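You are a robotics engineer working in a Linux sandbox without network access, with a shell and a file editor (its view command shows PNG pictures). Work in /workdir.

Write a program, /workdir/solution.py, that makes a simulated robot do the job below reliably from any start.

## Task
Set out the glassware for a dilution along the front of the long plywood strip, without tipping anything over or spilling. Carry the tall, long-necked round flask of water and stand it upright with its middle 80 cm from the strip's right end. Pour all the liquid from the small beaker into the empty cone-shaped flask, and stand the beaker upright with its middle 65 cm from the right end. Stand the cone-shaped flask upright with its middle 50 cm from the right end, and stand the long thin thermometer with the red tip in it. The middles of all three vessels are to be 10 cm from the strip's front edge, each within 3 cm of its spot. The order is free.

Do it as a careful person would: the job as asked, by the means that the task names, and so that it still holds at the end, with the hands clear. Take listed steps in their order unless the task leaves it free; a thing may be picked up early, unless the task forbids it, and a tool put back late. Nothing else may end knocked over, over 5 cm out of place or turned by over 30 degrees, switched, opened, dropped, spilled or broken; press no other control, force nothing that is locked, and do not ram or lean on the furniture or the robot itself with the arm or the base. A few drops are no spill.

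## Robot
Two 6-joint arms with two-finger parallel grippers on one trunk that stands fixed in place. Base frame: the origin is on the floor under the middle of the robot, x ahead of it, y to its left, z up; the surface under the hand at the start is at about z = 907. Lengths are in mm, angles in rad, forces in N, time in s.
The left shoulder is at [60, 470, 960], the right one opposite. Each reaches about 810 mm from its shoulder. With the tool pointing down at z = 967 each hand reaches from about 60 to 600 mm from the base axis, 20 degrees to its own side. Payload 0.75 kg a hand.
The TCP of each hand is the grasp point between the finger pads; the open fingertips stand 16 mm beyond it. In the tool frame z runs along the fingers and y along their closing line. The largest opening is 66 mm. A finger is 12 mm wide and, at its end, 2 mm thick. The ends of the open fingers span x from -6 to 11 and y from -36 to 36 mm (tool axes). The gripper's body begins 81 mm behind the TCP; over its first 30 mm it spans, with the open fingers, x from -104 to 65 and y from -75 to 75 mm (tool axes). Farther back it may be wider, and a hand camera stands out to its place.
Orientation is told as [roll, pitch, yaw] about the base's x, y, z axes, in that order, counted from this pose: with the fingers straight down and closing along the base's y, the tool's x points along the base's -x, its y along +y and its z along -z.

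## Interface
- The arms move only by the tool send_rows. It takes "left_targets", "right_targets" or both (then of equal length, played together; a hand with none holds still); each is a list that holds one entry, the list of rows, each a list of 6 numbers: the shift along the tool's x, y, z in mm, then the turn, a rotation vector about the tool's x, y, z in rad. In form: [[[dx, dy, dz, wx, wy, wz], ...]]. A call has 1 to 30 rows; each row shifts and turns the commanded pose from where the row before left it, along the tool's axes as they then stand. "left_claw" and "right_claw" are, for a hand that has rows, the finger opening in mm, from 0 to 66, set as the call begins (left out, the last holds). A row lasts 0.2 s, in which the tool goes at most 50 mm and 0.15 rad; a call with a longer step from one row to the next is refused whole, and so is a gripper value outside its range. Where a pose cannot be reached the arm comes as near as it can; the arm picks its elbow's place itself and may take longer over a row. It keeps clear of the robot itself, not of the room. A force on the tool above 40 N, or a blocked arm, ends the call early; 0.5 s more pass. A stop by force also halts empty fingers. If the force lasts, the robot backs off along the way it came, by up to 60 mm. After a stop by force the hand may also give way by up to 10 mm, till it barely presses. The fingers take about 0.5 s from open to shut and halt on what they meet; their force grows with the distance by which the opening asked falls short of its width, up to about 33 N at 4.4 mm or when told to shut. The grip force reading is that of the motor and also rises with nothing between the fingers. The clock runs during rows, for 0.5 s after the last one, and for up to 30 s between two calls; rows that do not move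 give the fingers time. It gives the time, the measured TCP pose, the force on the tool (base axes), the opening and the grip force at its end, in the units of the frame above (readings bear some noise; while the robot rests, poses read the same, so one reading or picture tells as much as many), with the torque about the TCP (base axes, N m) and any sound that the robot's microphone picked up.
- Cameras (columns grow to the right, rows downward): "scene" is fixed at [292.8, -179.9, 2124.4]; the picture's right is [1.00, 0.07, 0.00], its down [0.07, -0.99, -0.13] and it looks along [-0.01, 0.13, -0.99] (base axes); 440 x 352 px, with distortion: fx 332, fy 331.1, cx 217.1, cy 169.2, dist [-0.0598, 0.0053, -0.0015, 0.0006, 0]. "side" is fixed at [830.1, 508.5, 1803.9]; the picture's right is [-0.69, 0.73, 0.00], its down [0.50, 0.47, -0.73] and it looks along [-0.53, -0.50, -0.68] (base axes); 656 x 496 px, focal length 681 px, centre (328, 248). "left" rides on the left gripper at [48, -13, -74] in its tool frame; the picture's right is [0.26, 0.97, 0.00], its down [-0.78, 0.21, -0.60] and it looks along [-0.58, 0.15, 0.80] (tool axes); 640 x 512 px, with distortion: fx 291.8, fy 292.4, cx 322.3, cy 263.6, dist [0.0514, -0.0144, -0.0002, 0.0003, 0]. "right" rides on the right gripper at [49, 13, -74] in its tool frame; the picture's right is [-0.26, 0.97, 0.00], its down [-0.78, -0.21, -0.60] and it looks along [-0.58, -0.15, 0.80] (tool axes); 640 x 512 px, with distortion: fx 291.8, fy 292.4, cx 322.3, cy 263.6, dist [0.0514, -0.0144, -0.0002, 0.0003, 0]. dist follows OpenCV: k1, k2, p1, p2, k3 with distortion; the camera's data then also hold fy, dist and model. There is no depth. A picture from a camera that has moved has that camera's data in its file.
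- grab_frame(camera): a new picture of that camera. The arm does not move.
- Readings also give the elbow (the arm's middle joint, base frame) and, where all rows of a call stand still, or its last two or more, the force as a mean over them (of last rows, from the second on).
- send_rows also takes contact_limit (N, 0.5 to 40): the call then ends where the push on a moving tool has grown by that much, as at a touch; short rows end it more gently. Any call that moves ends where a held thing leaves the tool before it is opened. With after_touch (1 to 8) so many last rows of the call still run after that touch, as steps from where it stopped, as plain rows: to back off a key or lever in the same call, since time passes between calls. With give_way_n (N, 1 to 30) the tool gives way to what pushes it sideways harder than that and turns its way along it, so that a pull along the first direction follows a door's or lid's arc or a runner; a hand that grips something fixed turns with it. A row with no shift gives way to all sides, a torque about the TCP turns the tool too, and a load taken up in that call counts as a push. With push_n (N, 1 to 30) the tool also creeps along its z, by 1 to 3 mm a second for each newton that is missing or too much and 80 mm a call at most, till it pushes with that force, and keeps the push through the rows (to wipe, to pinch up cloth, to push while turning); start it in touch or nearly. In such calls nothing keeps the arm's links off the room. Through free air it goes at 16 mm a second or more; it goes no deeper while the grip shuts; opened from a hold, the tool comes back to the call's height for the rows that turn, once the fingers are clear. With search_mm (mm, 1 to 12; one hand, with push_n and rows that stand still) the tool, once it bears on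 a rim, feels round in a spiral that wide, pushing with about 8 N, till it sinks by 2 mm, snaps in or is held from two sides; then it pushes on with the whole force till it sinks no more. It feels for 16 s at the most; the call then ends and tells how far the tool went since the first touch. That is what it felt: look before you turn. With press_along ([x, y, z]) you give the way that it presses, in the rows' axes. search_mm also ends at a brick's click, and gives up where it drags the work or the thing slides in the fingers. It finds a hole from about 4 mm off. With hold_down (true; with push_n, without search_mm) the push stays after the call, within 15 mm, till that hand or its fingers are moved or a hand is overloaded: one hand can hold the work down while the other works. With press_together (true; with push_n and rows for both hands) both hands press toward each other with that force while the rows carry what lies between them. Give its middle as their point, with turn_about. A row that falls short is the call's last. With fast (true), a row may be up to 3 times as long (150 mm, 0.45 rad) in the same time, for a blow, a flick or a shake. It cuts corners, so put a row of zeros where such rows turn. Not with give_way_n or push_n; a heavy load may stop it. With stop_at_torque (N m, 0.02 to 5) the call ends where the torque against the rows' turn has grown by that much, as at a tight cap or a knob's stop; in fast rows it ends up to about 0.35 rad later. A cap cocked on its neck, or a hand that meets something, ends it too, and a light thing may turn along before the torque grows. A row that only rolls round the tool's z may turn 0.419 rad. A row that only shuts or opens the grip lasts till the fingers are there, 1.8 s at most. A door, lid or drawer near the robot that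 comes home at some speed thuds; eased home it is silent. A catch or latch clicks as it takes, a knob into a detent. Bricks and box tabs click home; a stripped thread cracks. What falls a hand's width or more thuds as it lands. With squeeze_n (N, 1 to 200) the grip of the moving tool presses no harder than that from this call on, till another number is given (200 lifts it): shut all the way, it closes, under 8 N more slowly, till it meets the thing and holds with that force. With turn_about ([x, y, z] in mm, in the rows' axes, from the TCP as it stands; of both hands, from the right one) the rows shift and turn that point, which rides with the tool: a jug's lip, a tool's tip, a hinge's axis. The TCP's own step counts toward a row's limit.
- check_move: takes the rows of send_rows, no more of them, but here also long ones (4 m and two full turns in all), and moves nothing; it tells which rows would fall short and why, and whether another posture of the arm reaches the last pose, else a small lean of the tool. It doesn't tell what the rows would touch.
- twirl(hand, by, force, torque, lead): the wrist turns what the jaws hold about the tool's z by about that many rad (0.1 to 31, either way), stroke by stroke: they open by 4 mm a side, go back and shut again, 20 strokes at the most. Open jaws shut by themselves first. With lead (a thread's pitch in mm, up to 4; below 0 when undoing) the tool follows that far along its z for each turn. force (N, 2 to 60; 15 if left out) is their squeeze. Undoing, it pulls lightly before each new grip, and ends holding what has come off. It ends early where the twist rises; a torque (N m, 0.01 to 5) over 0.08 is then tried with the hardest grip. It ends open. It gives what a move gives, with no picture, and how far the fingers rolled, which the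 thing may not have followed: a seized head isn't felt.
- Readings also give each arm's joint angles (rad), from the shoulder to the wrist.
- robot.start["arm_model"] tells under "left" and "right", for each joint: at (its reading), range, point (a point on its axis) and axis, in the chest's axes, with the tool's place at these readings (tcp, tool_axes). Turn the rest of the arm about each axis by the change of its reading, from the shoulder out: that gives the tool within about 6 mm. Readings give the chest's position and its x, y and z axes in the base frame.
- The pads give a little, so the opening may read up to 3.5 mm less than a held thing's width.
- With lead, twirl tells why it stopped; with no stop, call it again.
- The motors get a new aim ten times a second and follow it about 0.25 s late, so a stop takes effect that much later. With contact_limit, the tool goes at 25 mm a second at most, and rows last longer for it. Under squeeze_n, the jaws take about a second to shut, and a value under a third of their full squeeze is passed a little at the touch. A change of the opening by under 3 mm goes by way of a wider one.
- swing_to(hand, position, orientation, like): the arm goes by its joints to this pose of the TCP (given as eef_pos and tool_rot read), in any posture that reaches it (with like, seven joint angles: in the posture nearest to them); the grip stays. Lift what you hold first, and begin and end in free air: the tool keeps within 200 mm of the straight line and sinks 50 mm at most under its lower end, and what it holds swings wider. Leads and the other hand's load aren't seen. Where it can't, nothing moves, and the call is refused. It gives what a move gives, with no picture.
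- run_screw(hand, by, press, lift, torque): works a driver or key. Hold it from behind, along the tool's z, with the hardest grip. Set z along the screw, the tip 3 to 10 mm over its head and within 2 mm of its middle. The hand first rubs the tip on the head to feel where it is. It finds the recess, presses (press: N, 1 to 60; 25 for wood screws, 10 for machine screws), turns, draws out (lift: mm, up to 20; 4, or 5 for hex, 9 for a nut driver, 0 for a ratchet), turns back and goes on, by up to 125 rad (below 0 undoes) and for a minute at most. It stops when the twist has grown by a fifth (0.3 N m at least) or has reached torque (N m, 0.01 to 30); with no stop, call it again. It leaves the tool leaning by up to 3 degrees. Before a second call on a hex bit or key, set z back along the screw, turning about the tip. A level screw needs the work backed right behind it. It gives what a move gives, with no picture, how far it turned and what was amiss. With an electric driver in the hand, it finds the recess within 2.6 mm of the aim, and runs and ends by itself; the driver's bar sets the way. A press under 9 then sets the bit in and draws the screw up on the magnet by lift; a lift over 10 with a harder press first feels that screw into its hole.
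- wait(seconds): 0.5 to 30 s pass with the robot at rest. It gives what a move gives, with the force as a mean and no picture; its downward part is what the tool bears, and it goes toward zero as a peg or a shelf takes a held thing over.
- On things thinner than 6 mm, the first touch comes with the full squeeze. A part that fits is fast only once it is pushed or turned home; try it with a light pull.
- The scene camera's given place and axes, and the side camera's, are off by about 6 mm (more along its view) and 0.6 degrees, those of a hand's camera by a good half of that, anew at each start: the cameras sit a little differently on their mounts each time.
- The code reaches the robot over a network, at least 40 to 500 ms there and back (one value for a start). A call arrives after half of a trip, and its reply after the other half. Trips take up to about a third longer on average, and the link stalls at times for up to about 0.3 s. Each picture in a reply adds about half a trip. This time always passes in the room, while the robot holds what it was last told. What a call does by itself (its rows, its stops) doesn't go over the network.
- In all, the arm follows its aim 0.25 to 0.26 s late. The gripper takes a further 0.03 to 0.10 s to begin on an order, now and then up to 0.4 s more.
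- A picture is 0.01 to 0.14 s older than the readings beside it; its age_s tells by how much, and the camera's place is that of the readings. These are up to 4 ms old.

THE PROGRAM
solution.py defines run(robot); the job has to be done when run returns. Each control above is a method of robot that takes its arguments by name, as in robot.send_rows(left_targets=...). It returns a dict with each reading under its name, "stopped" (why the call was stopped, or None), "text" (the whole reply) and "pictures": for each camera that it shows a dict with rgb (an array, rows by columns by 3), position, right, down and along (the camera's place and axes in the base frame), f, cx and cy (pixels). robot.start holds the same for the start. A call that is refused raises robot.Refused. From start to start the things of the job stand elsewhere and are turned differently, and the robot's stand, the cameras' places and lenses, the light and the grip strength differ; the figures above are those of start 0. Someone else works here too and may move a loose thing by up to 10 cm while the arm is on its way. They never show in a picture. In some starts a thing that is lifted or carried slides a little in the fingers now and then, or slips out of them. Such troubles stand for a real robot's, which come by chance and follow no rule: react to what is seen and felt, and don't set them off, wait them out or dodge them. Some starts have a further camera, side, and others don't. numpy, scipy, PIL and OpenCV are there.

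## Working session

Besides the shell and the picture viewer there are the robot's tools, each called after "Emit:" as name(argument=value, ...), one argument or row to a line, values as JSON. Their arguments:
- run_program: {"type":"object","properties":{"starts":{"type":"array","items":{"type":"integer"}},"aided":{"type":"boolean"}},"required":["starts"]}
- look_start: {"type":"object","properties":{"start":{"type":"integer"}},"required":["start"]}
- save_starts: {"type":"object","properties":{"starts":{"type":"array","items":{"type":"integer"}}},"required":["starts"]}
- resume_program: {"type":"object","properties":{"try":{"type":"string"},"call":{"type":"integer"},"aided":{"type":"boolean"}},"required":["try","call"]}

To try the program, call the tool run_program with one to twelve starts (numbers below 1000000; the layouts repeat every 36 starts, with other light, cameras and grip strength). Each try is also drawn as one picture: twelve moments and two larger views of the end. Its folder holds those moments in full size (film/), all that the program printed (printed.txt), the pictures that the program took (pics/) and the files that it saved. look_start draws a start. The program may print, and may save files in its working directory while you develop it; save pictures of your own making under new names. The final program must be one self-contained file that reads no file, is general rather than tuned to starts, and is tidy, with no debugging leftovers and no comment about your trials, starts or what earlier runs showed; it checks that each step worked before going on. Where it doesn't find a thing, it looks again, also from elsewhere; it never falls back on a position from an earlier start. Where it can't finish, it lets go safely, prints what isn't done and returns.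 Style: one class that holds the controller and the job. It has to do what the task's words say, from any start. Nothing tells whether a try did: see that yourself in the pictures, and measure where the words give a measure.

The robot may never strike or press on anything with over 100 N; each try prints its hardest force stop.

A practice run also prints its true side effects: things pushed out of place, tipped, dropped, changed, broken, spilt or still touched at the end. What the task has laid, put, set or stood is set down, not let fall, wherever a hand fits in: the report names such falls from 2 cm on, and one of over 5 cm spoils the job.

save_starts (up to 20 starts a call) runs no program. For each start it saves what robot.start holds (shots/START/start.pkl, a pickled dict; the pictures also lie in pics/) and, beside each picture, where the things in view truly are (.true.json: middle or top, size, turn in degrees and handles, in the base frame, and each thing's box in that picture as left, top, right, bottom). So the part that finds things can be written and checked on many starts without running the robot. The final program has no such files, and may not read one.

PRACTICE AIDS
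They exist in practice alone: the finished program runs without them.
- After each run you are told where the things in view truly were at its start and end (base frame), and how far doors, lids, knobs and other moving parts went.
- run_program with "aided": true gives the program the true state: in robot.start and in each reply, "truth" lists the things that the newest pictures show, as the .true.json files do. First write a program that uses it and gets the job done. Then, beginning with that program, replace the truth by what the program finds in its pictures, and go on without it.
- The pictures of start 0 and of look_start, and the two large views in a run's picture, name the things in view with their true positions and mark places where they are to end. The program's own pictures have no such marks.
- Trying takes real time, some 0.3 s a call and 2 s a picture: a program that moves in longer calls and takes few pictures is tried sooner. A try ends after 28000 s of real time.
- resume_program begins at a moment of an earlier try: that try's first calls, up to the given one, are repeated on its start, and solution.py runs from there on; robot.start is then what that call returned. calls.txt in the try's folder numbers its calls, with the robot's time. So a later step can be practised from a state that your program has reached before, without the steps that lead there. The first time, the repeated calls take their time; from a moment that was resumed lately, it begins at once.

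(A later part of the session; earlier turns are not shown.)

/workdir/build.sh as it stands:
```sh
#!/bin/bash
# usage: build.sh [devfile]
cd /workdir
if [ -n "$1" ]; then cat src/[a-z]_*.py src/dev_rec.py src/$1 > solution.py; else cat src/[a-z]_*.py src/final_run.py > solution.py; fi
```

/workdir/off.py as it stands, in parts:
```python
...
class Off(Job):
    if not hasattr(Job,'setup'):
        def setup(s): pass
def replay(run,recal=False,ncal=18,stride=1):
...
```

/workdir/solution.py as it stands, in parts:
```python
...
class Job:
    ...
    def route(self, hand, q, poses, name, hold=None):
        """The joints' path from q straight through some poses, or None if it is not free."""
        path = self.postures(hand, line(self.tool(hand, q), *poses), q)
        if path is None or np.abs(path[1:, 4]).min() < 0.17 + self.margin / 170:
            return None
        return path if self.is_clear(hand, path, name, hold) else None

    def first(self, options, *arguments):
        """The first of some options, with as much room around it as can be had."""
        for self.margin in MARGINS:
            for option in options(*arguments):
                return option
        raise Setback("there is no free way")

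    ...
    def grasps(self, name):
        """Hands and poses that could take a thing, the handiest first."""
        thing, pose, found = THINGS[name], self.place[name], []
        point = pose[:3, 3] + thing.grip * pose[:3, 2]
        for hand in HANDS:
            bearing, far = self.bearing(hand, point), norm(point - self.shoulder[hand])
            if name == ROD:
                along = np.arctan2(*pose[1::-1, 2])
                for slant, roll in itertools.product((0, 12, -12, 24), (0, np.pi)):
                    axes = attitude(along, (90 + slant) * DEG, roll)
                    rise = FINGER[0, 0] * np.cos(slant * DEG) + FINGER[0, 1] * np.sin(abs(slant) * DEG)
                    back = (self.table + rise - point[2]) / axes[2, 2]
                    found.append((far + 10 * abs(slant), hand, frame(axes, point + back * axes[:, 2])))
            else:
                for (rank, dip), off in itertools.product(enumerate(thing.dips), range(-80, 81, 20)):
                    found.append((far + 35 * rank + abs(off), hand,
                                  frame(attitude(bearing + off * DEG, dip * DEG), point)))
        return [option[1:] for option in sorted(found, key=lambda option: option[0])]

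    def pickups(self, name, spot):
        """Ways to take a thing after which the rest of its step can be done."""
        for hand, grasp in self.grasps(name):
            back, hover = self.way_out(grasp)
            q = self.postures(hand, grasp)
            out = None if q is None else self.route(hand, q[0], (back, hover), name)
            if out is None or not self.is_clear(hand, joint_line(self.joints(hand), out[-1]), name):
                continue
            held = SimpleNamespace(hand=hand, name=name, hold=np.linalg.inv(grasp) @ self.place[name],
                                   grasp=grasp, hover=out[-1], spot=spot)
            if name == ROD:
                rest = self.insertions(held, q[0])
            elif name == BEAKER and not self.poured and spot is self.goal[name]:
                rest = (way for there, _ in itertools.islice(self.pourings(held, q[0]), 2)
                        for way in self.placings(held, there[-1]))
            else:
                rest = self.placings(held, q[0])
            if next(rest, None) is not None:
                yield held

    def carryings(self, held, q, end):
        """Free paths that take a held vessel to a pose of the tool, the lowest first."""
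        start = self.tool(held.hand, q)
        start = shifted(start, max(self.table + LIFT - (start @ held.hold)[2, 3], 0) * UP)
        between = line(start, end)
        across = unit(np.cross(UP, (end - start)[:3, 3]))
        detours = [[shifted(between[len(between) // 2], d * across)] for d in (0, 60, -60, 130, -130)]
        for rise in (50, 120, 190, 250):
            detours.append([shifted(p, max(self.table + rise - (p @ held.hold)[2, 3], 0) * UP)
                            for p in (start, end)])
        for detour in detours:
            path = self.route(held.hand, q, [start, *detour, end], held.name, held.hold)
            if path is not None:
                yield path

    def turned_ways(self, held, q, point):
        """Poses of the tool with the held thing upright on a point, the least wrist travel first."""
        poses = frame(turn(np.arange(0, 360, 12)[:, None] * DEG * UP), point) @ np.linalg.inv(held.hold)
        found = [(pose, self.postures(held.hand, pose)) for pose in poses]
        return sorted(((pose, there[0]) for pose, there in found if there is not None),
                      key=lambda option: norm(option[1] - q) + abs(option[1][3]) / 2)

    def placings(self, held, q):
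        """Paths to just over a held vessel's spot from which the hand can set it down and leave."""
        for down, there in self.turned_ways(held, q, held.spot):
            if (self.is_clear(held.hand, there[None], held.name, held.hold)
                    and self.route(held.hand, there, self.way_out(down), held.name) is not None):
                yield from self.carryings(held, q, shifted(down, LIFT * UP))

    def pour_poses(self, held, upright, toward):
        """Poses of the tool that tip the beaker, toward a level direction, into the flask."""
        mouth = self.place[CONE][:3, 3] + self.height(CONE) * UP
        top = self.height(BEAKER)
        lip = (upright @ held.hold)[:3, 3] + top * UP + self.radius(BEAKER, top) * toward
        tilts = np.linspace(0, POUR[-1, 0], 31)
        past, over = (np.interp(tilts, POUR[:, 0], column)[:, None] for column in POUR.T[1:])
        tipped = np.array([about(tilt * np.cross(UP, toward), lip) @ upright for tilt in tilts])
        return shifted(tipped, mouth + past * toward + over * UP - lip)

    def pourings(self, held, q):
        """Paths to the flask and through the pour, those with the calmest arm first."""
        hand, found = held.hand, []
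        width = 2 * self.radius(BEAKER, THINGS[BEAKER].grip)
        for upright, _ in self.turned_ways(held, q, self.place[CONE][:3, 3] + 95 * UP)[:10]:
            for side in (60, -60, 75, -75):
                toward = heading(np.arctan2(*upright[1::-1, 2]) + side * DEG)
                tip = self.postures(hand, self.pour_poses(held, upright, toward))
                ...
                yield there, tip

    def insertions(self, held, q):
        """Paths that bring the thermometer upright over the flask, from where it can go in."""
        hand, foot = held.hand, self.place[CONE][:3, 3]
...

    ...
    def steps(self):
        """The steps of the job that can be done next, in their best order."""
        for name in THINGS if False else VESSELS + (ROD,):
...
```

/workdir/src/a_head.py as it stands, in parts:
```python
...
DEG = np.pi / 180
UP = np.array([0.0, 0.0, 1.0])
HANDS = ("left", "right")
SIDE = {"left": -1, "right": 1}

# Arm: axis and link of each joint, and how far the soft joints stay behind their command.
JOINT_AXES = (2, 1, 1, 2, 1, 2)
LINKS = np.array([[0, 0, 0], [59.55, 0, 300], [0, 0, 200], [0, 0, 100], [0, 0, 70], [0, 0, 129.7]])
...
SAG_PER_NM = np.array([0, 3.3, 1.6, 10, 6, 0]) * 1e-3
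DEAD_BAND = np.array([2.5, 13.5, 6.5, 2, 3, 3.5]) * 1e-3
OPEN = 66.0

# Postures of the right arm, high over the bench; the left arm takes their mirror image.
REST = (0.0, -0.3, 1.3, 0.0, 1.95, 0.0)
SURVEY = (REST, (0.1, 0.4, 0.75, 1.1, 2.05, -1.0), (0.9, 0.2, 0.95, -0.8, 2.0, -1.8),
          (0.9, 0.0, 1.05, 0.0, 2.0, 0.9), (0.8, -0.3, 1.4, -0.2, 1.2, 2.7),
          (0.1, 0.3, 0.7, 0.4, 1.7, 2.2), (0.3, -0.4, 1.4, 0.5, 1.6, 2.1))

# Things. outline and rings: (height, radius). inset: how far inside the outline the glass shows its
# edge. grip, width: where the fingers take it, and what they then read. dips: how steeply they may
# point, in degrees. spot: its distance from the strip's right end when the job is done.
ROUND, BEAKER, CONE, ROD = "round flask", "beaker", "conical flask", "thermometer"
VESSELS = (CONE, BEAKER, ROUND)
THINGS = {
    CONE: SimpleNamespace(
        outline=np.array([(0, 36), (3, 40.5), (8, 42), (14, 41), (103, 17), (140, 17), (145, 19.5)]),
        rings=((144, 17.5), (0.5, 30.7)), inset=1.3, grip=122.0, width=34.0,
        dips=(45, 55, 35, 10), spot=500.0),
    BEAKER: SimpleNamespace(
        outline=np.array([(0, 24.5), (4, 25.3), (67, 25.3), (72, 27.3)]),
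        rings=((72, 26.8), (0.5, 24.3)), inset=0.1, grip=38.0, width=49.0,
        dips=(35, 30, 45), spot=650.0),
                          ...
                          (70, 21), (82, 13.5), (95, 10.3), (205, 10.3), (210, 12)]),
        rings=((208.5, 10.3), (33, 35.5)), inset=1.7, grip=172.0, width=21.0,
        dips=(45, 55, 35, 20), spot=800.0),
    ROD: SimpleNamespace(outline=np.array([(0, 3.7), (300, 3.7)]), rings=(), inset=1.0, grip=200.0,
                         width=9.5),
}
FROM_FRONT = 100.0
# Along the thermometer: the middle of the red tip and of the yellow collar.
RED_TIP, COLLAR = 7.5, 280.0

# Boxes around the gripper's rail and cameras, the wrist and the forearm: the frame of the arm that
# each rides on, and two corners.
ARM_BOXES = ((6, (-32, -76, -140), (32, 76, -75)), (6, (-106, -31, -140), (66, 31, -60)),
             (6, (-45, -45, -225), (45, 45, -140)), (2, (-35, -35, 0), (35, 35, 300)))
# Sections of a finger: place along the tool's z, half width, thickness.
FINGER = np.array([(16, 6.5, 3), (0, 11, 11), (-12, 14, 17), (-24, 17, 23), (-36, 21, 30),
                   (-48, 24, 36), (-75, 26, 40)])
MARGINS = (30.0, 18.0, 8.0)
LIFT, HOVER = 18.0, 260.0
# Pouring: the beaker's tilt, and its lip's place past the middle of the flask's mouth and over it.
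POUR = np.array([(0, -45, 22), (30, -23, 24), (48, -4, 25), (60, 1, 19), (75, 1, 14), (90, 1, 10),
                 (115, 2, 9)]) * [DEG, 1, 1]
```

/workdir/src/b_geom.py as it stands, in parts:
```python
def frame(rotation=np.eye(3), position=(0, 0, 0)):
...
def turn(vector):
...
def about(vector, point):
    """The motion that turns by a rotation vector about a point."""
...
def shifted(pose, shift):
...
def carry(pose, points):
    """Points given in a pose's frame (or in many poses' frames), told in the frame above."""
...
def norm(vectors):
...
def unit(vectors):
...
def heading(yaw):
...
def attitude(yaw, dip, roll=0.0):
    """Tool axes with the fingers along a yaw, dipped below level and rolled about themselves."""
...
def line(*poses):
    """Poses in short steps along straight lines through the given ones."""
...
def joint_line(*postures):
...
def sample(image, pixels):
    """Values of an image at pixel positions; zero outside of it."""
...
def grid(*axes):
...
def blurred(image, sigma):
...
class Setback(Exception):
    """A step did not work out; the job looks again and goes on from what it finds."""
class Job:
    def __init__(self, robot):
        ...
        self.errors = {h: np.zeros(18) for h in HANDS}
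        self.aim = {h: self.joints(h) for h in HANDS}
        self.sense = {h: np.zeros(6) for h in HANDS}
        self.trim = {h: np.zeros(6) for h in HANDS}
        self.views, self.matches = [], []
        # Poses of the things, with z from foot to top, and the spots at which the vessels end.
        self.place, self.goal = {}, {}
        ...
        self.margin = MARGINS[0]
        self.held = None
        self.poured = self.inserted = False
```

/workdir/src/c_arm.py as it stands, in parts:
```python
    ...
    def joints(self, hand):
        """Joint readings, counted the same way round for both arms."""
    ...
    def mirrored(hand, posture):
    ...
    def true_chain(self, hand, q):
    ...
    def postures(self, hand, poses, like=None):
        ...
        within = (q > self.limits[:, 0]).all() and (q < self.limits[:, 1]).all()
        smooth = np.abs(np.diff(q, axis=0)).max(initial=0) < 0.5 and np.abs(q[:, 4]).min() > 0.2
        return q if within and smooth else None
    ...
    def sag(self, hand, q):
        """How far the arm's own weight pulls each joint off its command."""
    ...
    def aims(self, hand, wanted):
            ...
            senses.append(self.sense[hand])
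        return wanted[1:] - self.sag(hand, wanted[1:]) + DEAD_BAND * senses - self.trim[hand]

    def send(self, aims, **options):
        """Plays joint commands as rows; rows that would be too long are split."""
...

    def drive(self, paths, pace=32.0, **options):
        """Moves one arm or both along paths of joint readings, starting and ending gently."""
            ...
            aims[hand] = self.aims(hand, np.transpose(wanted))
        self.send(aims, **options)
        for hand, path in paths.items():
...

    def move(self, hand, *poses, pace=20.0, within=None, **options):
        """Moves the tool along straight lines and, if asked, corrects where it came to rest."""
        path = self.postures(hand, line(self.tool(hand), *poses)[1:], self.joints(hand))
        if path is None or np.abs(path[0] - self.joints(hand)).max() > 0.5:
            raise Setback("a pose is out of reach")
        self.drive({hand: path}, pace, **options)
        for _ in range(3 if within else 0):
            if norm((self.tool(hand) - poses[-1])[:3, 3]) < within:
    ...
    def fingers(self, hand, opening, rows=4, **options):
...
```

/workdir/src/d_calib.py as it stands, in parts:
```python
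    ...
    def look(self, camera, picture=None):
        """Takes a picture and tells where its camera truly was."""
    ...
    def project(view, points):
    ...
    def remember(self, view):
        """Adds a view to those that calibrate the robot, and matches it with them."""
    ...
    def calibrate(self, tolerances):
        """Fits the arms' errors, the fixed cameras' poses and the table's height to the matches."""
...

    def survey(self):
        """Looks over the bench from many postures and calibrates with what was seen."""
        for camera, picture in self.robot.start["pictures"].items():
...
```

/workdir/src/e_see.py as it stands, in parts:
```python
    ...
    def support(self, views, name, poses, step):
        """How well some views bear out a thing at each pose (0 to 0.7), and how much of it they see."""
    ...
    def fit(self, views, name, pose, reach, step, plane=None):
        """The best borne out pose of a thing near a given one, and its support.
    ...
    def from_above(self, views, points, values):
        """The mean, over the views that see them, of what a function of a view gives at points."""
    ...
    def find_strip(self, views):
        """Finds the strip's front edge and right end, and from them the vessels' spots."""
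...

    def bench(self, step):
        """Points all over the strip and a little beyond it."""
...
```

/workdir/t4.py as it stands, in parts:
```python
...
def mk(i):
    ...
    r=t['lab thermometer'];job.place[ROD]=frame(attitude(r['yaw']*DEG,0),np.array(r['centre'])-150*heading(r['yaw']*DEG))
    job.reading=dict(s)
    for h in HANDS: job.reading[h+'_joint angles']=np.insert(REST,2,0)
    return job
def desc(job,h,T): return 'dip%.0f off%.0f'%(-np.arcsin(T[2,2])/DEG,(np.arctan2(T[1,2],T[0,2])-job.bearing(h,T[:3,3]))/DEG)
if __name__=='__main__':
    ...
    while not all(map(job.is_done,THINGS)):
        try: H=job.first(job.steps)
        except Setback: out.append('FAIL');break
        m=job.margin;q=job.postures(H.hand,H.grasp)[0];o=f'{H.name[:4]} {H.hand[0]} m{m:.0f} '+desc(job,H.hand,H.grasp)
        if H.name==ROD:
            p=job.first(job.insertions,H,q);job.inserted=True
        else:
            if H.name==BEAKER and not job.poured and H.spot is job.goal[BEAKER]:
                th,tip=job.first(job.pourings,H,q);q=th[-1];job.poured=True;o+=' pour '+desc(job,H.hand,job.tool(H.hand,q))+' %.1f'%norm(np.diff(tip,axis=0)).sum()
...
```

```bash
cd /workdir && python3 - <<'E'
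def sub(f,*pairs):
    s=open(f).read()
    for a,b in pairs:
        assert a in s,(f,a)
        s=s.replace(a,b)
    open(f,'w').write(s)
sub('src/a_head.py',("DEAD_BAND = np.array([2.5, 13.5, 6.5, 2, 3, 3.5]) * 1e-3\n","DEAD_BAND = np.array([2.3, 9.7, 5.3, 2.2, 2.3, 2.0]) * 1e-3\nDEAD_BAND_PER_SAG = 0.45\n"),
 ('SIDE = {"left": -1, "right": 1}\n','SIDE = {"left": -1, "right": 1}\nOTHER = {"left": "right", "right": "left"}\n'),
 ("(0.3, -0.4, 1.4, 0.5, 1.6, 2.1))\n","""(0.3, -0.4, 1.4, 0.5, 1.6, 2.1))
# The change of posture that raises a hand.
RAISE = np.array([0, -0.5, -0.5, 0, 0, 0])
# Places from which a free hand watches: ahead of its shoulder, inward of it, and over the table.
POSTS = np.array([(270, 0, 350), (470, 40, 330), (170, 170, 350)])
HAND_CAMERA = np.array([48, 0, -74])
"""),
 ("(2, (-35, -35, 0), (35, 35, 300)))","(2, (-35, -35, 0), (35, 35, 300)),\n             (1, (-30, -40, 0), (85, 40, 330)))"),
 ("rail and cameras, the wrist and the forearm: the frame of the arm that\n# each","rail and cameras, wrist, forearm and upper arm: the frame of the arm\n# that each"),
 ("(0, -45, 22), (30, -23, 24)","(0, -65, 30), (30, -28, 27)"))
sub('src/b_geom.py',("self.aim = {h: self.joints(h) for h in HANDS}","self.aim = {h: self.joints(h) - self.sag(h, self.joints(h)) for h in HANDS}"),
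 ("        self.held = None\n","        self.order = [CONE, BEAKER, ROUND, ROD]\n        self.lost = set(THINGS)\n        self.held = None\n"),
 ("        self.views, self.matches = [], []\n","        self.cameras = tuple(robot.start[\"pictures\"])\n        self.views, self.matches = [], []\n"))
sub('src/c_arm.py',("        return wanted[1:] - self.sag(hand, wanted[1:]) + DEAD_BAND * senses - self.trim[hand]\n","""        sag = self.sag(hand, wanted[1:])
        friction = (DEAD_BAND + DEAD_BAND_PER_SAG * np.abs(sag)) * senses
        return wanted[1:] - sag + friction - self.trim[hand]
"""))
s=open('src/d_calib.py').read()
s=s[:s.index("\n    def survey")]
open('src/d_calib.py','w').write(s)
s=open('src/e_see.py').read()
s=s[:s.index("    def bench")]+'''    def find(self, views, name, reach=np.inf):
        """Searches the strip, within reach of where a thing last was, and tells if it is found."""
        step = 3.0 if name == ROD else 7.0
        spots = carry(self.strip, grid(np.arange(-70, 400, step), np.arange(-50, 1250, step), 0)[:, :, 0])
        free = np.ones(spots.shape[:2], bool)
        if name in self.place:
            free &= norm((spots - self.place[name][:3, 3])[..., :2]) < reach
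        if name == ROD:
            starts = self.rod_guesses(views, spots + 4.5 * UP, free)
        else:
            for other in set(VESSELS).intersection(self.standing()) - {name}:
                free &= norm(spots - self.place[other][:3, 3]) > 55
            starts = frame(position=spots[free])
        scores, found = self.support(views, name, starts, 6.0)[0], []
        middles = carry(starts, self.height(name) / 2 * UP[None])[:, 0]
        for _ in range(3):
            found.append(self.fit(views, name, starts[scores.argmax()], (9, 9, 6 * (name == ROD)), 3))
            scores[norm(middles - middles[scores.argmax()]) < 30] = -1
        pose, score = max(found, key=lambda option: option[1])
        self.trace("find", name, len(views), pose[:3, 3], [round(f[1], 2) for f in found])
        if score > THINGS[name].plain:
            self.place[name] = pose
            self.lost.discard(name)
        return score > THINGS[name].plain

    def rod_guesses(self, views, spots, free):
        """Poses of the thermometer in all directions from each of the reddest spots."""
        red = self.from_above(views, spots, lambda view: blurred(self.spots(view, 7)[..., 0], 1.5))
        peaks = np.where(free & (red >= cv2.dilate(red, np.ones((9, 9)))), red, -1)
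        tips = spots.reshape(-1, 1, 3)[np.argsort(-peaks.ravel())[:12]]
        axes = np.array([attitude(yaw, 0) for yaw in np.arange(0, 360, 1.2) * DEG])
        return frame(axes, tips - RED_TIP * axes[:, :, 2]).reshape(-1, 4, 4)
'''
open('src/e_see.py','w').write(s)
sub('src/a_head.py',("inset=1.3, ","inset=1.3, plain=0.25, "),("inset=0.1, ","inset=0.1, plain=0.2, "),("inset=1.7, ","inset=1.7, plain=0.2, "),("inset=1.0, grip=200.0,\n                         width","inset=1.0, plain=0.3,\n                         grip=200.0, width"))
E
cat > src/f_watch.py <<'E'

    # ------------------------------------------------------------------ keeping watch

    def standing(self):
        """The things whose place on the strip is known."""
        held = self.held.name if self.held else None
        return [name for name in THINGS if name not in self.lost and name != held]

    def middle(self, name):
        return (self.place[name] @ [0, 0, self.height(name) / 2, 1])[:3]

    def apart(self, name, a, b):
        """How far an end of a thing moves between two poses."""
        return norm(carry(a - b, np.outer((0, self.height(name)), UP))).max()

    def survey(self):
        """Looks over the bench from many postures and searches all of it for what is missing."""
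        views = [self.look(camera) for camera in self.cameras]
        for posture in SURVEY:
            self.drive({h: self.transit(h, self.mirrored(h, posture) + 0.3 * self.inserted * RAISE)
                        for h in HANDS})
            self.reading = self.robot.wait(seconds=0.5)
            views += [self.look(hand) for hand in HANDS]
        if not self.views:
            for view in views:
                self.remember(view)
            self.calibrate(np.r_[np.geomspace(0.2, 0.003, 14), [0.003] * 3])
        if self.strip is None:
            self.find_strip(views)
        missing = [name for name in THINGS if name in self.lost and not self.find(views, name)]
        if missing:
            raise Setback("not to be seen: " + ", ".join(missing))

    def lookouts(self, hand, point):
        """Postures in which a free hand is out of the way and its camera looks at a point."""
        found = []
        for post in POSTS:
            eye = np.r_[self.shoulder[hand][:2], self.table] + post * [1, SIDE[hand], 1]
            x, y, z = point - eye
            yaw = SIDE[hand] * np.clip(np.arctan2(SIDE[hand] * y + 30, x), 0, 2.1)
            axes = attitude(yaw, np.clip(np.arctan2(-z, np.hypot(x, y)) + 0.45, 0.5, np.pi / 2))
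            q = self.postures(hand, frame(axes, eye - axes @ HAND_CAMERA))
            if q is not None and self.gaps(hand, q, self.boxes(OPEN), [OTHER[hand]]).min() > 70:
                found.append(q[0])
        return found or [np.array(REST)]

    def watch(self, hand, point):
        """The path of a free hand to its usual lookout on a point."""
        return self.transit(hand, self.lookouts(hand, point)[0])

    def check(self, cameras, free, target=None):
        """Makes sure that the things are still where they were, and returns the new views.

        Whatever seems to have moved is looked at again, by the free hands from other places.
        The target's place is refined.
        """
        views, doubted = [self.look(camera) for camera in cameras], []
        for name in self.standing():
            pose = self.place[name]
            if (name == ROD and self.inserted) or self.support(views, name, pose[None], 2)[1][0] < 0.3:
                continue
            near, here = self.fit(views, name, pose, (5, 5, 5 * (name == ROD)), 2.5)
            far, there = self.fit(views, name, pose, (110, 110, 0), 6)
            self.trace("check", name, cameras, (near - pose)[:2, 3], here, (far - pose)[:2, 3], there)
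            if here < 0.8 * THINGS[name].plain or (there > 1.2 * here and self.apart(name, far, near) > 5):
                doubted.append(name)
            elif name == target:
                self.place[name] = shifted(near, np.clip((pose - near)[:3, 3] / 2, -1.5, 1.5))
        moved = [name for name in doubted if self.has_moved(name, views, free)]
        if moved:
            raise Setback("not where it was: " + ", ".join(moved))
        return views

    def has_moved(self, name, views, free):
        """Looks for a thing from more places, around where it last was."""
        before, back = self.place[name], {hand: self.joints(hand) for hand in free}
        lookouts = {hand: self.lookouts(hand, self.middle(name)) for hand in free}
        for postures in list(zip(*lookouts.values()))[1::-1]:
            self.drive({hand: self.transit(hand, q) for hand, q in zip(free, postures)})
            views = views + [self.look(hand) for hand in free]
        self.drive({hand: self.transit(hand, q) for hand, q in back.items()})
        self.lost.add(name)
        found = self.find(views, name, 300 if name == ROD else 160)
        return not found or self.apart(name, before, self.place[name]) > 7

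    def check_hold(self, views):
        """Measures how the held thing sits in the fingers, and tells how far it has slid."""
        held = self.held
        if not self.is_holding():
            raise Setback(f"the {held.name} has left the fingers")
        tool = self.tool(held.hand)
        pose, plane = tool @ held.hold, tool @ frame(turn([np.pi / 2, 0, 0]))
        near, here = self.fit(views, held.name, pose, (2, 2, 2), 1, plane)
        reach = (39, 6, 90) if held.name == ROD else (18, 18, self.height(held.name) / 5)
        far, there = self.fit(views, held.name, pose, reach, 3, plane)
        self.trace("hold", held.name, self.apart(held.name, near, pose), here, self.apart(held.name, far, pose), there)
        if there > max(1.15 * here, THINGS[held.name].plain):
            near = far
        elif held.name != ROD:
            return 0.0
        held.hold = np.linalg.inv(tool) @ near
        return self.apart(held.name, near, pose)

    def is_holding(self):
        return abs(self.opening(self.held.hand) - THINGS[self.held.name].width) < 5.5

    def tint(self, view):
        """How strongly the lower part of the held beaker is coloured."""
        inside = grid((-12, 0, 12), (-12, 0, 12), np.arange(4, 26, 3)).reshape(-1, 3)
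        pixels = self.project(view, carry(self.tool(self.held.hand) @ self.held.hold, inside))
        return np.percentile(np.ptp(np.log(sample(view.rgb, pixels) + 40.0), axis=1), 70)

    def rod_stands(self, views):
        """Whether a hand's camera sees the thermometer standing in the conical flask."""
        foot = self.place[CONE][:3, 3]
        mouth = foot + self.height(CONE) * UP
        for view in views:
            facing = frame(attitude(np.arctan2(*(view.pose[:3, 3] - mouth)[1::-1]), 0), mouth)
            for lean in (0, 0.1, -0.1, 0.2, -0.2) if view.camera in HANDS else ():
                pose = about(lean * facing[:3, 1], mouth) @ frame(position=foot + 4 * UP)
                score = self.fit([view], ROD, pose, (6, 15, 48), 3, facing)[1]
                self.trace("stands", view.camera, lean, score)
                if score > 0.25:
                    return True
        return False
E
cat > src/g_plan.py <<'E'

    # ------------------------------------------------------------------ clearance

    @staticmethod
    def height(name):
        return THINGS[name].outline[-1, 0]

    @staticmethod
    def radius(name, height):
        return np.interp(height, *THINGS[name].outline.T)

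    @staticmethod
    def boxes(opening):
        """Boxes around an arm and its pair of fingers."""
        return ARM_BOXES + tuple((6, (-half, -opening / 2 - thick, z), (half, opening / 2 + thick, end))
                                 for (end, _, _), (z, half, thick) in zip(FINGER, FINGER[1:]))

    def surface(self, name):
        """Points all over a thing or an arm; the thermometer in the flask may lean any way."""
        if name in HANDS:
            frames = self.true_chain(name, self.joints(name))
            return np.vstack([carry(frames[k], grid(*np.linspace(low, high, 3).T).reshape(-1, 3))
                              for k, low, high in self.boxes(OPEN)[:len(ARM_BOXES) + 1]])
        heights = np.linspace(0, self.height(name), int(self.height(name) / 18) + 2)
        radii, pose = self.radius(name, heights), self.place[name]
        if name == ROD and self.inserted:
            radii, pose = np.interp(heights, (130, 300), (10, 55)), self.place[CONE]
        around = heading(np.linspace(0, 2 * np.pi, int(3 + radii.max() / 4), endpoint=False))
        return carry(pose, (radii[:, None, None] * around + heights[:, None, None] * UP).reshape(-1, 3))

    def gaps(self, hand, path, boxes, names):
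        """At each posture of a path, the least distance from parts of an arm to some things."""
        points = np.vstack([self.surface(name) for name in names])
        frames = self.true_chain(hand, path)
        local = {k: carry(np.linalg.inv(frames[k]), points) for k in {box[0] for box in boxes}}
        return np.min([norm(local[k] - np.clip(local[k], low, high)) for k, low, high in boxes], (0, 2))

    def is_clear(self, hand, path, name, hold=None):
        """Whether a hand on its way to a thing, from it or with it keeps clear of all else."""
        path = path[np.linspace(0, len(path) - 1, len(path) // 2 + 1).astype(int)]
        own = [CONE, ROD] if name == CONE and self.inserted else [name]
        others = [other for other in self.standing() if other not in own] + [OTHER[hand]]
        tools = self.tool(hand, path)
        from_ends = norm(tools[:, None, :3, 3] - tools[[0, -1], :3, 3]).min(1)
        needed = np.minimum(self.margin + 0.12 * from_ends, MARGINS[0])
        if hold is None:
            opening, clear = OPEN, self.gaps(hand, path, ARM_BOXES, own) > MARGINS[-1]
        else:
            local = carry(np.linalg.inv(tools @ hold), np.vstack([self.surface(o) for o in others]))
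            level = np.clip(local[..., 2], 0, self.height(name))
            aside = np.maximum(norm(local[..., :2]) - self.radius(name, level), 0)
            opening = THINGS[name].width
            clear = np.hypot(aside, local[..., 2] - level).min(1) > 0.7 * needed
        return clear.all() and (self.gaps(hand, path, self.boxes(opening), others) > needed).all()

    def route(self, hand, q, poses, name, hold=None):
        """The joints' path from q straight through some poses, or None if it is not free."""
        path = self.postures(hand, line(self.tool(hand, q), *poses), q)
        if path is None or not self.is_steady(path[1:]) or not self.is_clear(hand, path, name, hold):
            return None
        return path

    def is_steady(self, path):
        """Whether the wrist stays bent enough not to whirl round."""
        return np.abs(path[:, 4]).min() > 0.18 + self.margin / 180

    def transit(self, hand, goal):
        """A path through the air to a posture, as high as it takes to stay clear of the things."""
        q, names = self.joints(hand), self.standing() + [OTHER[hand]]
        paths = [joint_line(q, q + rise * RAISE, goal + rise * RAISE, goal) for rise in (0, 0.2, 0.4)]
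        return max(paths, key=lambda path: min(self.gaps(hand, path, self.boxes(OPEN), names).min(),
                                               MARGINS[0]) // 5)

    # ------------------------------------------------------------------ planning

    def first(self, options, *arguments):
        """The first of some options, with as much room around it as can be had."""
        for margin in MARGINS:
            self.margin = margin
            for option in options(*arguments):
                return option
        return None

    def bearing(self, hand, point):
        return np.arctan2(*(point - self.shoulder[hand])[1::-1])

    def raised(self, hand, pose, height):
        """A pose raised to a height over the table, and drawn in if it would be out of reach."""
        pose = shifted(pose, max(self.table + height - pose[2, 3], 1) * UP)
        wrist = pose[:3, 3] - LINKS[4:, 2].sum() * pose[:3, 2] - self.shoulder[hand]
        excess = norm(wrist[:2]) - np.sqrt(max(575 ** 2 - wrist[2] ** 2, 0))
        return shifted(pose, -max(excess, 0) * unit(wrist * [1, 1, 0]))

    def way_out(self, hand, grasp, back=50.0):
        """The poses by which a hand leaves a thing: back along the fingers, then up."""
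        near = shifted(grasp, -back * grasp[:3, 2])
        return near, self.raised(hand, near, HOVER)

    def grasps(self, name):
        """Hands and poses that could take a thing, the handiest first."""
        thing, pose, found = THINGS[name], self.place[name], []
        for hand in HANDS:
            far = norm(self.middle(name) - self.shoulder[hand])
            if name == ROD:
                for off, slant, roll in itertools.product((0, 30, -20), (0, 12, -12, 24), (0, np.pi)):
                    axes = attitude(np.arctan2(*pose[1::-1, 2]), (90 + slant) * DEG, roll)
                    point = pose[:3, 3] + (thing.grip + off) * pose[:3, 2]
                    lowest = FINGER[0, 0] * axes[2, 2] - FINGER[0, 1] * abs(axes[2, 0])
                    point = point + (self.table - lowest - point[2]) / axes[2, 2] * axes[:, 2]
                    found.append((far + abs(off) + 5 * abs(slant) + roll, hand, frame(axes, point)))
            else:
                point = pose[:3, 3] + thing.grip * UP
                for (rank, dip), off in itertools.product(enumerate(thing.dips), range(-80, 81, 20)):
                    axes = attitude(self.bearing(hand, point) + off * DEG, dip * DEG)
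                    found.append((far + 35 * rank + abs(off), hand, frame(axes, point)))
        return [option[1:] for option in sorted(found, key=lambda option: option[0])]

    def pickups(self, name, spot, pours=False):
        """Ways to take a thing after which the rest of its step can be done."""
        for hand, grasp in self.grasps(name):
            q = self.postures(hand, grasp)
            out = None if q is None else self.route(hand, q[0], self.way_out(hand, grasp), name)
            if out is None:
                continue
            held = SimpleNamespace(
                hand=hand, name=name, grasp=grasp, hover=out[-1], spot=spot, pours=pours,
                origin=self.place[name], hold=np.linalg.inv(grasp) @ self.place[name])
            if name == ROD:
                rest = self.insertions(held, q[0])
            elif pours:
                rest = (way for there, _ in itertools.islice(self.pourings(held, q[0]), 2)
                        for way in self.placings(held, there[-1]))
            else:
                rest = self.placings(held, q[0])
            if next(rest, None) is not None:
                yield held

    def carryings(self, held, q, end):
        """Free paths that take a held vessel to a pose of the tool, the lowest first."""
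        def lifted(pose, height):
            return shifted(pose, max(self.table + height - (pose @ held.hold)[2, 3], 0) * UP)

        start = lifted(self.tool(held.hand, q), LIFT)
        between, across = line(start, end), unit(np.cross(UP, (end - start)[:3, 3]))
        detours = [[shifted(between[len(between) // 2], d * across)] for d in (0, 50, -50, 100, -100)]
        detours += [[lifted(start, height), lifted(end, height)] for height in (50, 110, 180, 245)]
        for detour in detours:
            path = self.route(held.hand, q, [start, *detour, end], held.name, held.hold)
            if path is not None:
                feet = (np.linalg.inv(self.strip) @ self.tool(held.hand, path) @ held.hold)[:, 0, 3]
                off_middle = np.abs(feet - STRIP_DEPTH / 2)
                if off_middle.max() < max(*off_middle[[0, -1]] + 5, STRIP_DEPTH / 2 - 40):
                    yield path

    def turned_ways(self, held, q, point):
        """Poses of the tool with the held thing upright on a point, the least wrist travel first."""
        poses = frame(turn(np.arange(0, 360, 12)[:, None] * DEG * UP), point) @ np.linalg.inv(held.hold)
        found = [(pose, self.postures(held.hand, pose)) for pose in poses]
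        return sorted(((pose, there[0]) for pose, there in found if there is not None),
                      key=lambda option: norm(option[1] - q) + abs(option[1][3]) / 2)

    def placings(self, held, q):
        """Paths to just over a held vessel's spot from which the hand can set it down and leave."""
        hand = held.hand
        for down, there in self.turned_ways(held, q, held.spot):
            if (self.is_clear(hand, there[None], held.name, held.hold)
                    and self.route(hand, there, self.way_out(hand, down), held.name) is not None):
                yield from self.carryings(held, q, shifted(down, LIFT * UP))

    def pour_poses(self, held, upright, toward):
        """Poses of the tool that tip the beaker, toward a level direction, into the flask."""
        mouth = self.place[CONE][:3, 3] + self.height(CONE) * UP
        top = self.height(BEAKER)
        lip = (upright @ held.hold)[:3, 3] + top * UP + self.radius(BEAKER, top) * toward
        past, over = (np.interp(TILTS, POUR[:, 0], column)[:, None] for column in POUR.T[1:])
        tipped = np.array([about(tilt * np.cross(UP, toward), lip) @ upright for tilt in TILTS])
        return shifted(tipped, mouth + past * toward + over * UP - lip)

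    def pourings(self, held, q):
        """Paths to the flask and through the pour, those with the calmest arm first."""
        hand, found, boxes = held.hand, [], self.boxes(THINGS[BEAKER].width)
        for upright, _ in self.turned_ways(held, q, self.place[CONE][:3, 3] + 100 * UP)[:10]:
            for side in (60, -60, 45, -45):
                toward = heading(np.arctan2(*upright[1::-1, 2]) + side * DEG)
                tip = self.postures(hand, self.pour_poses(held, upright, toward))
                if tip is not None and self.is_steady(tip):
                    found.append((norm(np.diff(tip, axis=0)).sum() + norm(tip[0] - q) / 2, tip))
        for _, tip in sorted(found, key=lambda option: option[0]):
            if (self.gaps(hand, tip[::2], boxes, [CONE]).min() > 3 + self.margin / 6
                    and self.gaps(hand, tip[::2], boxes, [ROUND, OTHER[hand]]).min() > self.margin):
                for there in itertools.islice(self.carryings(held, q, self.tool(hand, tip[0])), 1):
                    yield there, tip

    def insertions(self, held, q):
        """Paths that bring the thermometer upright over the flask, from where it can go in."""
        hand = held.hand
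        up = self.route(hand, q, [self.raised(hand, self.tool(hand, q), h) for h in (40, 200)],
                        ROD, held.hold)
        for down, there in self.turned_ways(held, q, self.place[CONE][:3, 3]) if up is not None else ():
            over = self.route(hand, there, [shifted(down, (self.height(CONE) + 50) * UP)], CONE)
            if over is None or self.route(hand, there, self.way_out(hand, down, 100), CONE) is None:
                continue
            for rise in (0.0, 0.2, 0.4):
                swing = joint_line(up[-1], (up[-1] + over[-1]) / 2 + rise * RAISE, over[-1])
                ends = carry(self.tool(hand, swing) @ held.hold, np.outer((0, self.height(ROD)), UP))
                if ends[..., 2].min() > self.table + 110 and self.is_clear(hand, swing, ROD, held.hold):
                    yield np.vstack([up, swing])

    def is_done(self, name):
        if name == ROD:
            return self.inserted
        there = name in self.standing() and norm(self.place[name][:3, 3] - self.goal[name]) < 12
        return there and (self.poured or name != BEAKER)

    def steps(self):
        """The steps of the job that can be done next, in their best order."""
        for name in self.order:
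            if not self.is_done(name) and (name != ROD or self.poured):
                yield from self.pickups(name, self.goal.get(name), name == BEAKER and not self.poured)

    def side_steps(self):
        """Ways to make room by setting a vessel aside."""
        spots = carry(self.strip, grid((70, 150, 230), np.arange(200, 1100, 50), 0).reshape(-1, 3))
        for name in sorted(set(VESSELS), key=lambda n: (self.is_done(n), self.order.index(n))):
            taken = np.vstack([self.surface(other) for other in THINGS if other != name]
                              + [self.goal[other] for other in VESSELS if other != name])
            room = norm((spots[:, None] - taken)[..., :2]).min(1)
            way = norm(spots - self.place[name][:3, 3])
            for k in [k for k in way.argsort() if room[k] > 130 and way[k] > 70][:3]:
                yield from self.pickups(name, spots[k])
E
cat > src/h_job.py <<'E'

    # ------------------------------------------------------------------ handling

    def lower(self, hand, pose):
        """Goes down to a pose and on, until the table holds the tool up."""
        trim = self.trim[hand]
        self.move(hand, shifted(pose, 2 * UP), pace=8)
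        for depth in (2, 6, 10, 14):
            self.trim[hand], before = trim, self.tool(hand)[2, 3]
            self.move(hand, shifted(pose, -depth * UP), pace=8)
            if before - self.tool(hand)[2, 3] < 2 < self.tool(hand)[2, 3] - pose[2, 3] + depth:
                self.trim[hand] = trim
                return
        raise Setback("the table is not felt")

    def withdraw(self):
        """Takes both empty hands out from among the glassware, to where they watch it."""
        for hand in HANDS:
            if self.opening(hand) < OPEN - 5:
                self.fingers(hand, OPEN)
            tool = self.tool(hand)
            if tool[2, 3] < self.table + HOVER - 20:
                ways = (self.way_out(hand, tool, 100 if self.inserted and tool[2, 2] > -0.5 else 50),
                        self.way_out(hand, tool, 30), [self.raised(hand, tool, HOVER)])
                paths = [self.postures(hand, line(tool, *way)[1:], self.joints(hand)) for way in ways]
                paths.append(joint_line(self.joints(hand), self.joints(hand) + 0.5 * RAISE))
                self.drive({hand: next(path for path in paths if path is not None)}, 18)
        if self.goal:
            self.drive({hand: self.watch(hand, self.goal[BEAKER] + 60 * UP) for hand in HANDS})

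    def take(self, held):
        """Goes to a thing, looking again at each stage, grips it and lifts it a little."""
        hand, name, idle = held.hand, held.name, [OTHER[held.hand]]
        self.drive({hand: self.transit(hand, held.hover), idle[0]: self.watch(idle[0], self.middle(name))})
        self.check(self.cameras, idle)
        near, hover = self.way_out(hand, held.grasp)
        legs = int(norm((hover - near)[:3, 3]) / 110) + 1
        for left in range(legs - 1, -1, -1):
            self.move(hand, shifted(near, left / legs * (hover - near)[:3, 3]), within=0 if left else 3.5)
            self.check(HANDS, idle, name)
        grasp = self.place[name] @ np.linalg.inv(held.hold)
        if name == ROD:
            self.lower(hand, grasp)
        else:
            self.move(hand, grasp, pace=12, within=2.5)
        self.check(HANDS, idle)
        width = self.fingers(hand, 0, rows=5, squeeze_n=SQUEEZE)
        if abs(width - THINGS[name].width) > 4:
            raise Setback(f"the fingers missed the {name}")
        hold = np.linalg.inv(self.tool(hand)) @ self.place[name]
        axis, across = unit(hold[:3, 2] * [1, 0, 1]), np.array([0, 1, 0])
        held.hold = frame(np.c_[np.cross(across, axis), across, axis], hold[:3, 3] * [1, 0, 1])
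        self.held = held
        self.move(hand, shifted(self.tool(hand), LIFT * UP), pace=8)
        if name != ROD:
            self.check_hold(self.check(HANDS, idle))

    def bring(self, path, lookout, target=None):
        """Carries the held thing along a path, with looks on the way and at the end."""
        hand, idle = self.held.hand, OTHER[self.held.hand]
        length = np.cumsum(norm(np.diff(self.tool(hand, path)[:, :3, 3], axis=0)))
        legs = min(int(length[-1] / 130) + 1, 3)
        watching = {idle: self.transit(idle, lookout)}
        for leg in np.split(path, np.searchsorted(length, length[-1] * np.arange(1, legs) / legs) + 1):
            self.drive({hand: leg, **watching}, 20)
            views, watching = self.check(self.cameras, [idle], target), {}
            if self.check_hold(views) > (15 if self.held.name == ROD else 3):
                raise Setback(f"the {self.held.name} has slid in the fingers")
        return views

    def planned(self, options):
        """The held thing's next path. If there is none, it is to go back where it was taken."""
        held = self.held
        found = self.first(options, held, self.joints(held.hand))
        if found is None:
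            held.pours, held.spot = False, held.origin[:3, 3]
            raise Setback(f"there is no free way for the {held.name}")
        return found

    def set_down(self):
        """Carries the held vessel to its spot, feels it onto the table and lets go."""
        held = self.held
        path = self.planned(self.placings)
        self.bring(path, self.lookouts(OTHER[held.hand], held.spot + 60 * UP)[0])
        self.lower(held.hand, shifted(self.tool(held.hand, path[-1]), -LIFT * UP))
        self.let_go()

    def lay_down(self):
        """Lays the thermometer back where it was taken."""
        held = self.held
        self.drive({held.hand: joint_line(self.joints(held.hand), self.joints(held.hand) + 0.1 * RAISE,
                                          held.hover)}, 20)
        self.move(held.hand, self.way_out(held.hand, held.grasp)[0])
        self.lower(held.hand, held.grasp)
        self.let_go()

    def let_go(self):
        held, self.held = self.held, None
        pose = self.tool(held.hand) @ held.hold
        self.place[held.name] = pose if held.name == ROD else frame(position=[*pose[:2, 3], self.table])
        self.fingers(held.hand, THINGS[held.name].width + 8, rows=2)
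        self.fingers(held.hand, OPEN, rows=1)

    def pour(self):
        """Brings the beaker to the conical flask, empties it, and checks that it is empty."""
        held = self.held
        hand, idle = held.hand, OTHER[held.hand]
        there, tip = self.planned(self.pourings)
        views = self.bring(there, self.lookouts(idle, self.middle(CONE))[0], CONE)
        full, mouth = self.tint(views[self.cameras.index(hand)]), self.place[CONE][:3, 3]
        dry = np.searchsorted(TILTS, 48 * DEG)
        try:
            self.drive({hand: tip[:dry]}, 16)
            if self.check_hold(self.check(self.cameras, [idle], CONE)) > 3:
                raise Setback("the beaker has slid in the fingers")
            poses = shifted(self.tool(hand, tip[dry:]), self.place[CONE][:3, 3] - mouth)
            self.move(hand, poses[0], pace=6, within=2.5)
            self.drive({hand: self.reach(hand, poses[1:])}, POUR_PACE)
            self.reading = self.robot.wait(seconds=1.5)
        finally:
            self.drive({hand: tip[norm(tip - self.joints(hand)).argmin()::-1]}, 20)
        left = self.tint(self.look(hand))
        self.trace("tint", full, left)
        if left > max(0.62, full - 0.15):
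            raise Setback("there is still liquid in the beaker")
        self.poured, held.pours = True, False

    def insert(self):
        """Stands the thermometer in the conical flask, guided by the other hand's camera."""
        held = self.held
        hand, idle = held.hand, OTHER[held.hand]
        path = self.planned(self.insertions)
        over = self.tool(hand, path[-1])
        sideways = max(self.lookouts(idle, over[:3, 3] - 180 * UP), key=lambda q: abs(
            unit((self.tool(idle, q) - over)[:3, 3]) @ over[:3, 1]))
        self.drive({hand: path, idle: self.transit(idle, sideways)}, 22)
        self.check_hold(self.check(self.cameras, [idle], CONE))

        def upright(height):
            pose = self.tool(hand) @ held.hold
            axes = Rotation.align_vectors([UP], [pose[:3, 2]])[0].as_matrix() @ pose[:3, :3]
            return frame(axes, self.place[CONE][:3, 3] + height * UP) @ np.linalg.inv(held.hold)

        try:
            for height in (14, -25):
                self.move(hand, upright(self.height(CONE) + height), pace=10, within=2.5)
                if self.check_hold(self.check(self.cameras, [idle], CONE)) > 6:
                    raise Setback("the thermometer has slid in the fingers")
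            self.move(hand, upright(5), pace=12, within=3)
        except Setback:
            if self.is_holding():
                self.move(hand, shifted(self.tool(hand), (over - self.tool(hand))[2, 3] * UP), pace=12)
            raise
        self.let_go()
        self.inserted = True

    # ------------------------------------------------------------------ the job

    def take_stock(self):
        """With both hands withdrawn, makes sure of where everything is."""
        self.withdraw()
        for name in self.lost.intersection(self.place):
            if not (name == ROD and self.inserted):
                self.has_moved(name, [], HANDS)
        if self.lost:
            self.survey()
            self.withdraw()
        views = self.check(self.cameras, HANDS)
        if self.inserted and not self.rod_stands(views):
            self.inserted = False
            self.lost.add(ROD)
            raise Setback("the thermometer is not in the flask")

    def advance(self):
        """Does the next thing that there is to do, and tells whether the job is finished."""
        held = self.held
        if held and not self.is_holding():
            self.let_go()
            self.lost.add(held.name)
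        elif held and self.lost and held.spot is not held.origin[:3, 3] and (held.pours or held.spot is None):
            held.pours, held.spot = False, held.origin[:3, 3]
        elif held and held.name == ROD:
            self.insert() if held.spot is None else self.lay_down()
        elif held:
            self.pour() if held.pours else self.set_down()
        else:
            self.take_stock()
            if all(map(self.is_done, THINGS)):
                return True
            step = self.first(self.steps)
            if step is None:
                step = self.first(self.side_steps)
                if step is None:
                    raise Setback("no step has a free way")
                self.order.sort(key=lambda name: name == step.name)
            self.trace("step", step.name, step.hand, self.margin)
            self.take(step)
        return False

    def run(self):
        setbacks = 0
        for _ in range(60):
            try:
                if self.advance():
                    print("The glassware is set out.")
                    return
            except Setback as setback:
                print(f"Setback: {setback}")
                self.trace("SETBACK", setback)
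                setbacks += 1
                if setbacks > 10:
                    break
        print("not done")
E
python3 - <<'E'
def sub(f,*pairs):
    s=open(f).read()
    for a,b in pairs:
        assert a in s,(f,a)
        s=s.replace(a,b)
    open(f,'w').write(s)
open('/workdir/sub.py','w').write('''def sub(f,*pairs):
    f='/workdir/src/'+f;s=open(f).read()
    for a,b in pairs:
        assert a in s,(f,a)
        s=s.replace(a,b)
    open(f,'w').write(s)
''')
sub('/workdir/src/a_head.py',("FROM_FRONT = 100.0\n","FROM_FRONT, STRIP_DEPTH = 100.0, 290.0\n"),("OPEN = 66.0\n","OPEN, SQUEEZE = 66.0, 30.0\n"),("* [DEG, 1, 1]\n","* [DEG, 1, 1]\nTILTS = np.linspace(0, POUR[-1, 0], 31)\nPOUR_PACE = 7.0\n"))
sub('/workdir/src/c_arm.py',('''    def move(self, hand, *poses, pace=20.0, within=None, **options):
        """Moves the tool along straight lines and, if asked, corrects where it came to rest."""
        path = self.postures(hand, line(self.tool(hand), *poses)[1:], self.joints(hand))
        if path is None or np.abs(path[0] - self.joints(hand)).max() > 0.5:
            raise Setback("a pose is out of reach")
        self.drive({hand: path}, pace, **options)
''','''    def reach(self, hand, poses):
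        """The joints' path from where they are through some poses."""
        path = self.postures(hand, poses, self.joints(hand))
        if path is None or np.abs(path[0] - self.joints(hand)).max() > 0.5:
            raise Setback("a pose is out of reach")
        return path

    def move(self, hand, *poses, pace=20.0, within=None):
        """Moves the tool along straight lines and, if asked, corrects where it came to rest."""
        path = self.reach(hand, line(self.tool(hand), *poses)[1:])
        self.drive({hand: path}, pace)
'''),("def drive(self, paths, pace=32.0, **options)","def drive(self, paths, pace=32.0)"),("self.send(aims, **options)","self.send(aims)"),("np.abs(q[:, 4]).min() > 0.2","np.abs(q[:, 4]).min() > 0.15"))
E
./build.sh; python3 - <<'E'
s=open('/workdir/t4.py').read()
s=s.replace("    job.reading=dict(s)\n","    job.reading=dict(s);job.lost=set();job.strip=frame(position=c+[-133,-638,0])\n").replace("np.insert(REST,2,0)","np.insert(job.mirrored(h,job.lookouts(h,job.goal[BEAKER])[0]),2,0)")
s=s.replace("""        try: H=job.first(job.steps)
        except Setback: out.append('FAIL');break
""","""        H=job.first(job.steps)
        if H is None:
            H=job.first(job.side_steps);out.append('PARK')
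            if H is None: out.append('FAIL');break
            job.order.sort(key=lambda n:n==H.name)
""").replace("H.name==BEAKER and not job.poured and H.spot is job.goal[BEAKER]","H.pours").replace("arcsin(T[2,2])","arcsin(T[2,2]*.9999)").replace("'dip%.0f off%.0f'","'%.0f/%.0f'").replace("H.name[:4]","H.name[:1]")
open('/workdir/t4.py','w').write(s)
s=open('/workdir/off.py').read().replace("""    if not hasattr(Job,'setup'):
        def setup(s): pass""","    verbose=False\n    def trace(s,*a):\n        if s.verbose: print(*[round(x,2) if isinstance(x,float) else x for x in a])")
open('/workdir/off.py','w').write(s)
E
timeout 550 python3 t4.py; python3 - <<'E'
import sys;sys.path.insert(0,'/workdir')
from t4 import *
job=mk(0)
for h in HANDS:
  for n in THINGS: print(h,n,np.array(job.lookouts(h,job.middle(n))).round(1).tolist())
E
```

```text
0 2s c r m30 45/-0 > 45/-3 | r l m30 45/0 > 45/4 | b l m18 35/20 pour 35/-44 2.5 > 35/88 | t r m30 89/60 > 0/66
1 2s c r m30 45/0 > 45/-2 | r l m30 45/0 > 45/4 | b r m18 35/-40 pour 35/-53 2.9 > 35/-75 | t r m30 89/-163 > 0/-60
2 1s c r m30 45/0 > 45/1 | r l m30 45/0 > 45/-4 | b l m18 35/20 pour 35/-40 2.6 > 35/81 | t r m30 89/-102 > -0/-68
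3 2s c r m30 45/0 > 45/1 | r l m30 45/0 > 45/-5 | b r m18 30/-60 pour 30/-65 3.0 > 30/-52 | t r m30 89/101 > -0/59
left conical flask [[0.1, -0.2, 1.4, -0.7, 1.9, 1.4], [-0.7, -0.4, 1.5, -0.2, 1.5, 0.4]]
left beaker [[0.1, -0.2, 1.4, -0.5, 1.8, 1.2], [-0.8, -0.3, 1.4, -0.0, 1.6, 0.1]]
left round flask [[-0.1, -0.2, 1.3, -0.1, 2.0, 1.3], [-0.7, -0.2, 1.4, 0.0, 1.9, -0.7]]
left thermometer [[0.2, -0.2, 1.4, -0.8, 1.9, 1.4], [-0.7, -0.4, 1.5, -0.4, 1.5, 0.6]]
right conical flask [[-0.1, -0.2, 1.4, 0.6, 1.9, -1.3], [0.8, -0.3, 1.4, 0.1, 1.7, -0.3]]
right beaker [[-0.1, -0.2, 1.4, 0.6, 1.8, -1.2], [0.8, -0.3, 1.5, 0.1, 1.5, -0.2]]
right round flask [[-0.2, -0.2, 1.4, 0.9, 2.0, -1.4], [0.6, -0.4, 1.6, 0.5, 1.4, -0.7]]
right thermometer [[0.2, -0.1, 1.3, 0.0, 2.0, -1.0], [0.7, -0.2, 1.4, -0.0, 2.0, 0.7]]
```

```bash
cd /workdir && cat > t9.py <<'E'
from t4 import *
job=mk(4);job.place[CONE]=frame(position=job.goal[CONE]);h='left'
for grip in (38,34):
 for dip in (30,35,45):
  g=frame(attitude(0,dip*DEG),job.place[BEAKER][:3,3]+grip*UP);H=SimpleNamespace(hand=h,name=BEAKER,hold=np.linalg.inv(g)@job.place[BEAKER]);o=[]
  for side in (45,60,75):
    T=job.pour_poses(H,g,heading(np.array(side*DEG)));loc=carry(np.linalg.inv(T),job.surface(CONE))
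    G=np.array([norm(loc-np.clip(loc,lo,hi)).min(1) for k,lo,hi in job.boxes(49) if k==6]);b,t=np.unravel_index(G.argmin(),G.shape);o.append('%d: %.0f box%d tilt%.0f first %.0f'%(side,G.min(),b,TILTS[t]/DEG,G[:,0].min()))
  print(grip,dip,o)
for m in MARGINS:
  job.margin=m
  for hand,g in job.grasps(BEAKER):
    q=job.postures(hand,g)
    if q is None: continue
    out=job.route(hand,q[0],job.way_out(hand,g),BEAKER)
    if out is None: continue
    H=SimpleNamespace(hand=hand,name=BEAKER,hold=np.linalg.inv(g)@job.place[BEAKER],spot=job.goal[BEAKER])
    if m==8: print(m,hand,desc(job,hand,g),len(job.turned_ways(H,q[0],job.place[CONE][:3,3]+100*UP)),len(list(job.pourings(H,q[0]))))
E
timeout 300 python3 t9.py
```

```text
38 30 ['45: 6 box3 tilt50 first 36', '60: 0 box4 tilt58 first 33', '75: 0 box3 tilt50 first 32']
38 35 ['45: 7 box3 tilt50 first 36', '60: 0 box4 tilt50 first 33', '75: 0 box3 tilt50 first 32']
38 45 ['45: 8 box4 tilt58 first 37', '60: 0 box4 tilt50 first 34', '75: 0 box3 tilt50 first 31']
34 30 ['45: 9 box3 tilt50 first 36', '60: 2 box4 tilt50 first 34', '75: 0 box4 tilt46 first 31']
34 35 ['45: 10 box4 tilt61 first 36', '60: 2 box4 tilt50 first 34', '75: 0 box4 tilt46 first 31']
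34 45 ['45: 9 box4 tilt61 first 38', '60: 2 box4 tilt50 first 34', '75: 0 box4 tilt46 first 30']
8.0 left 45/0 6 0
```

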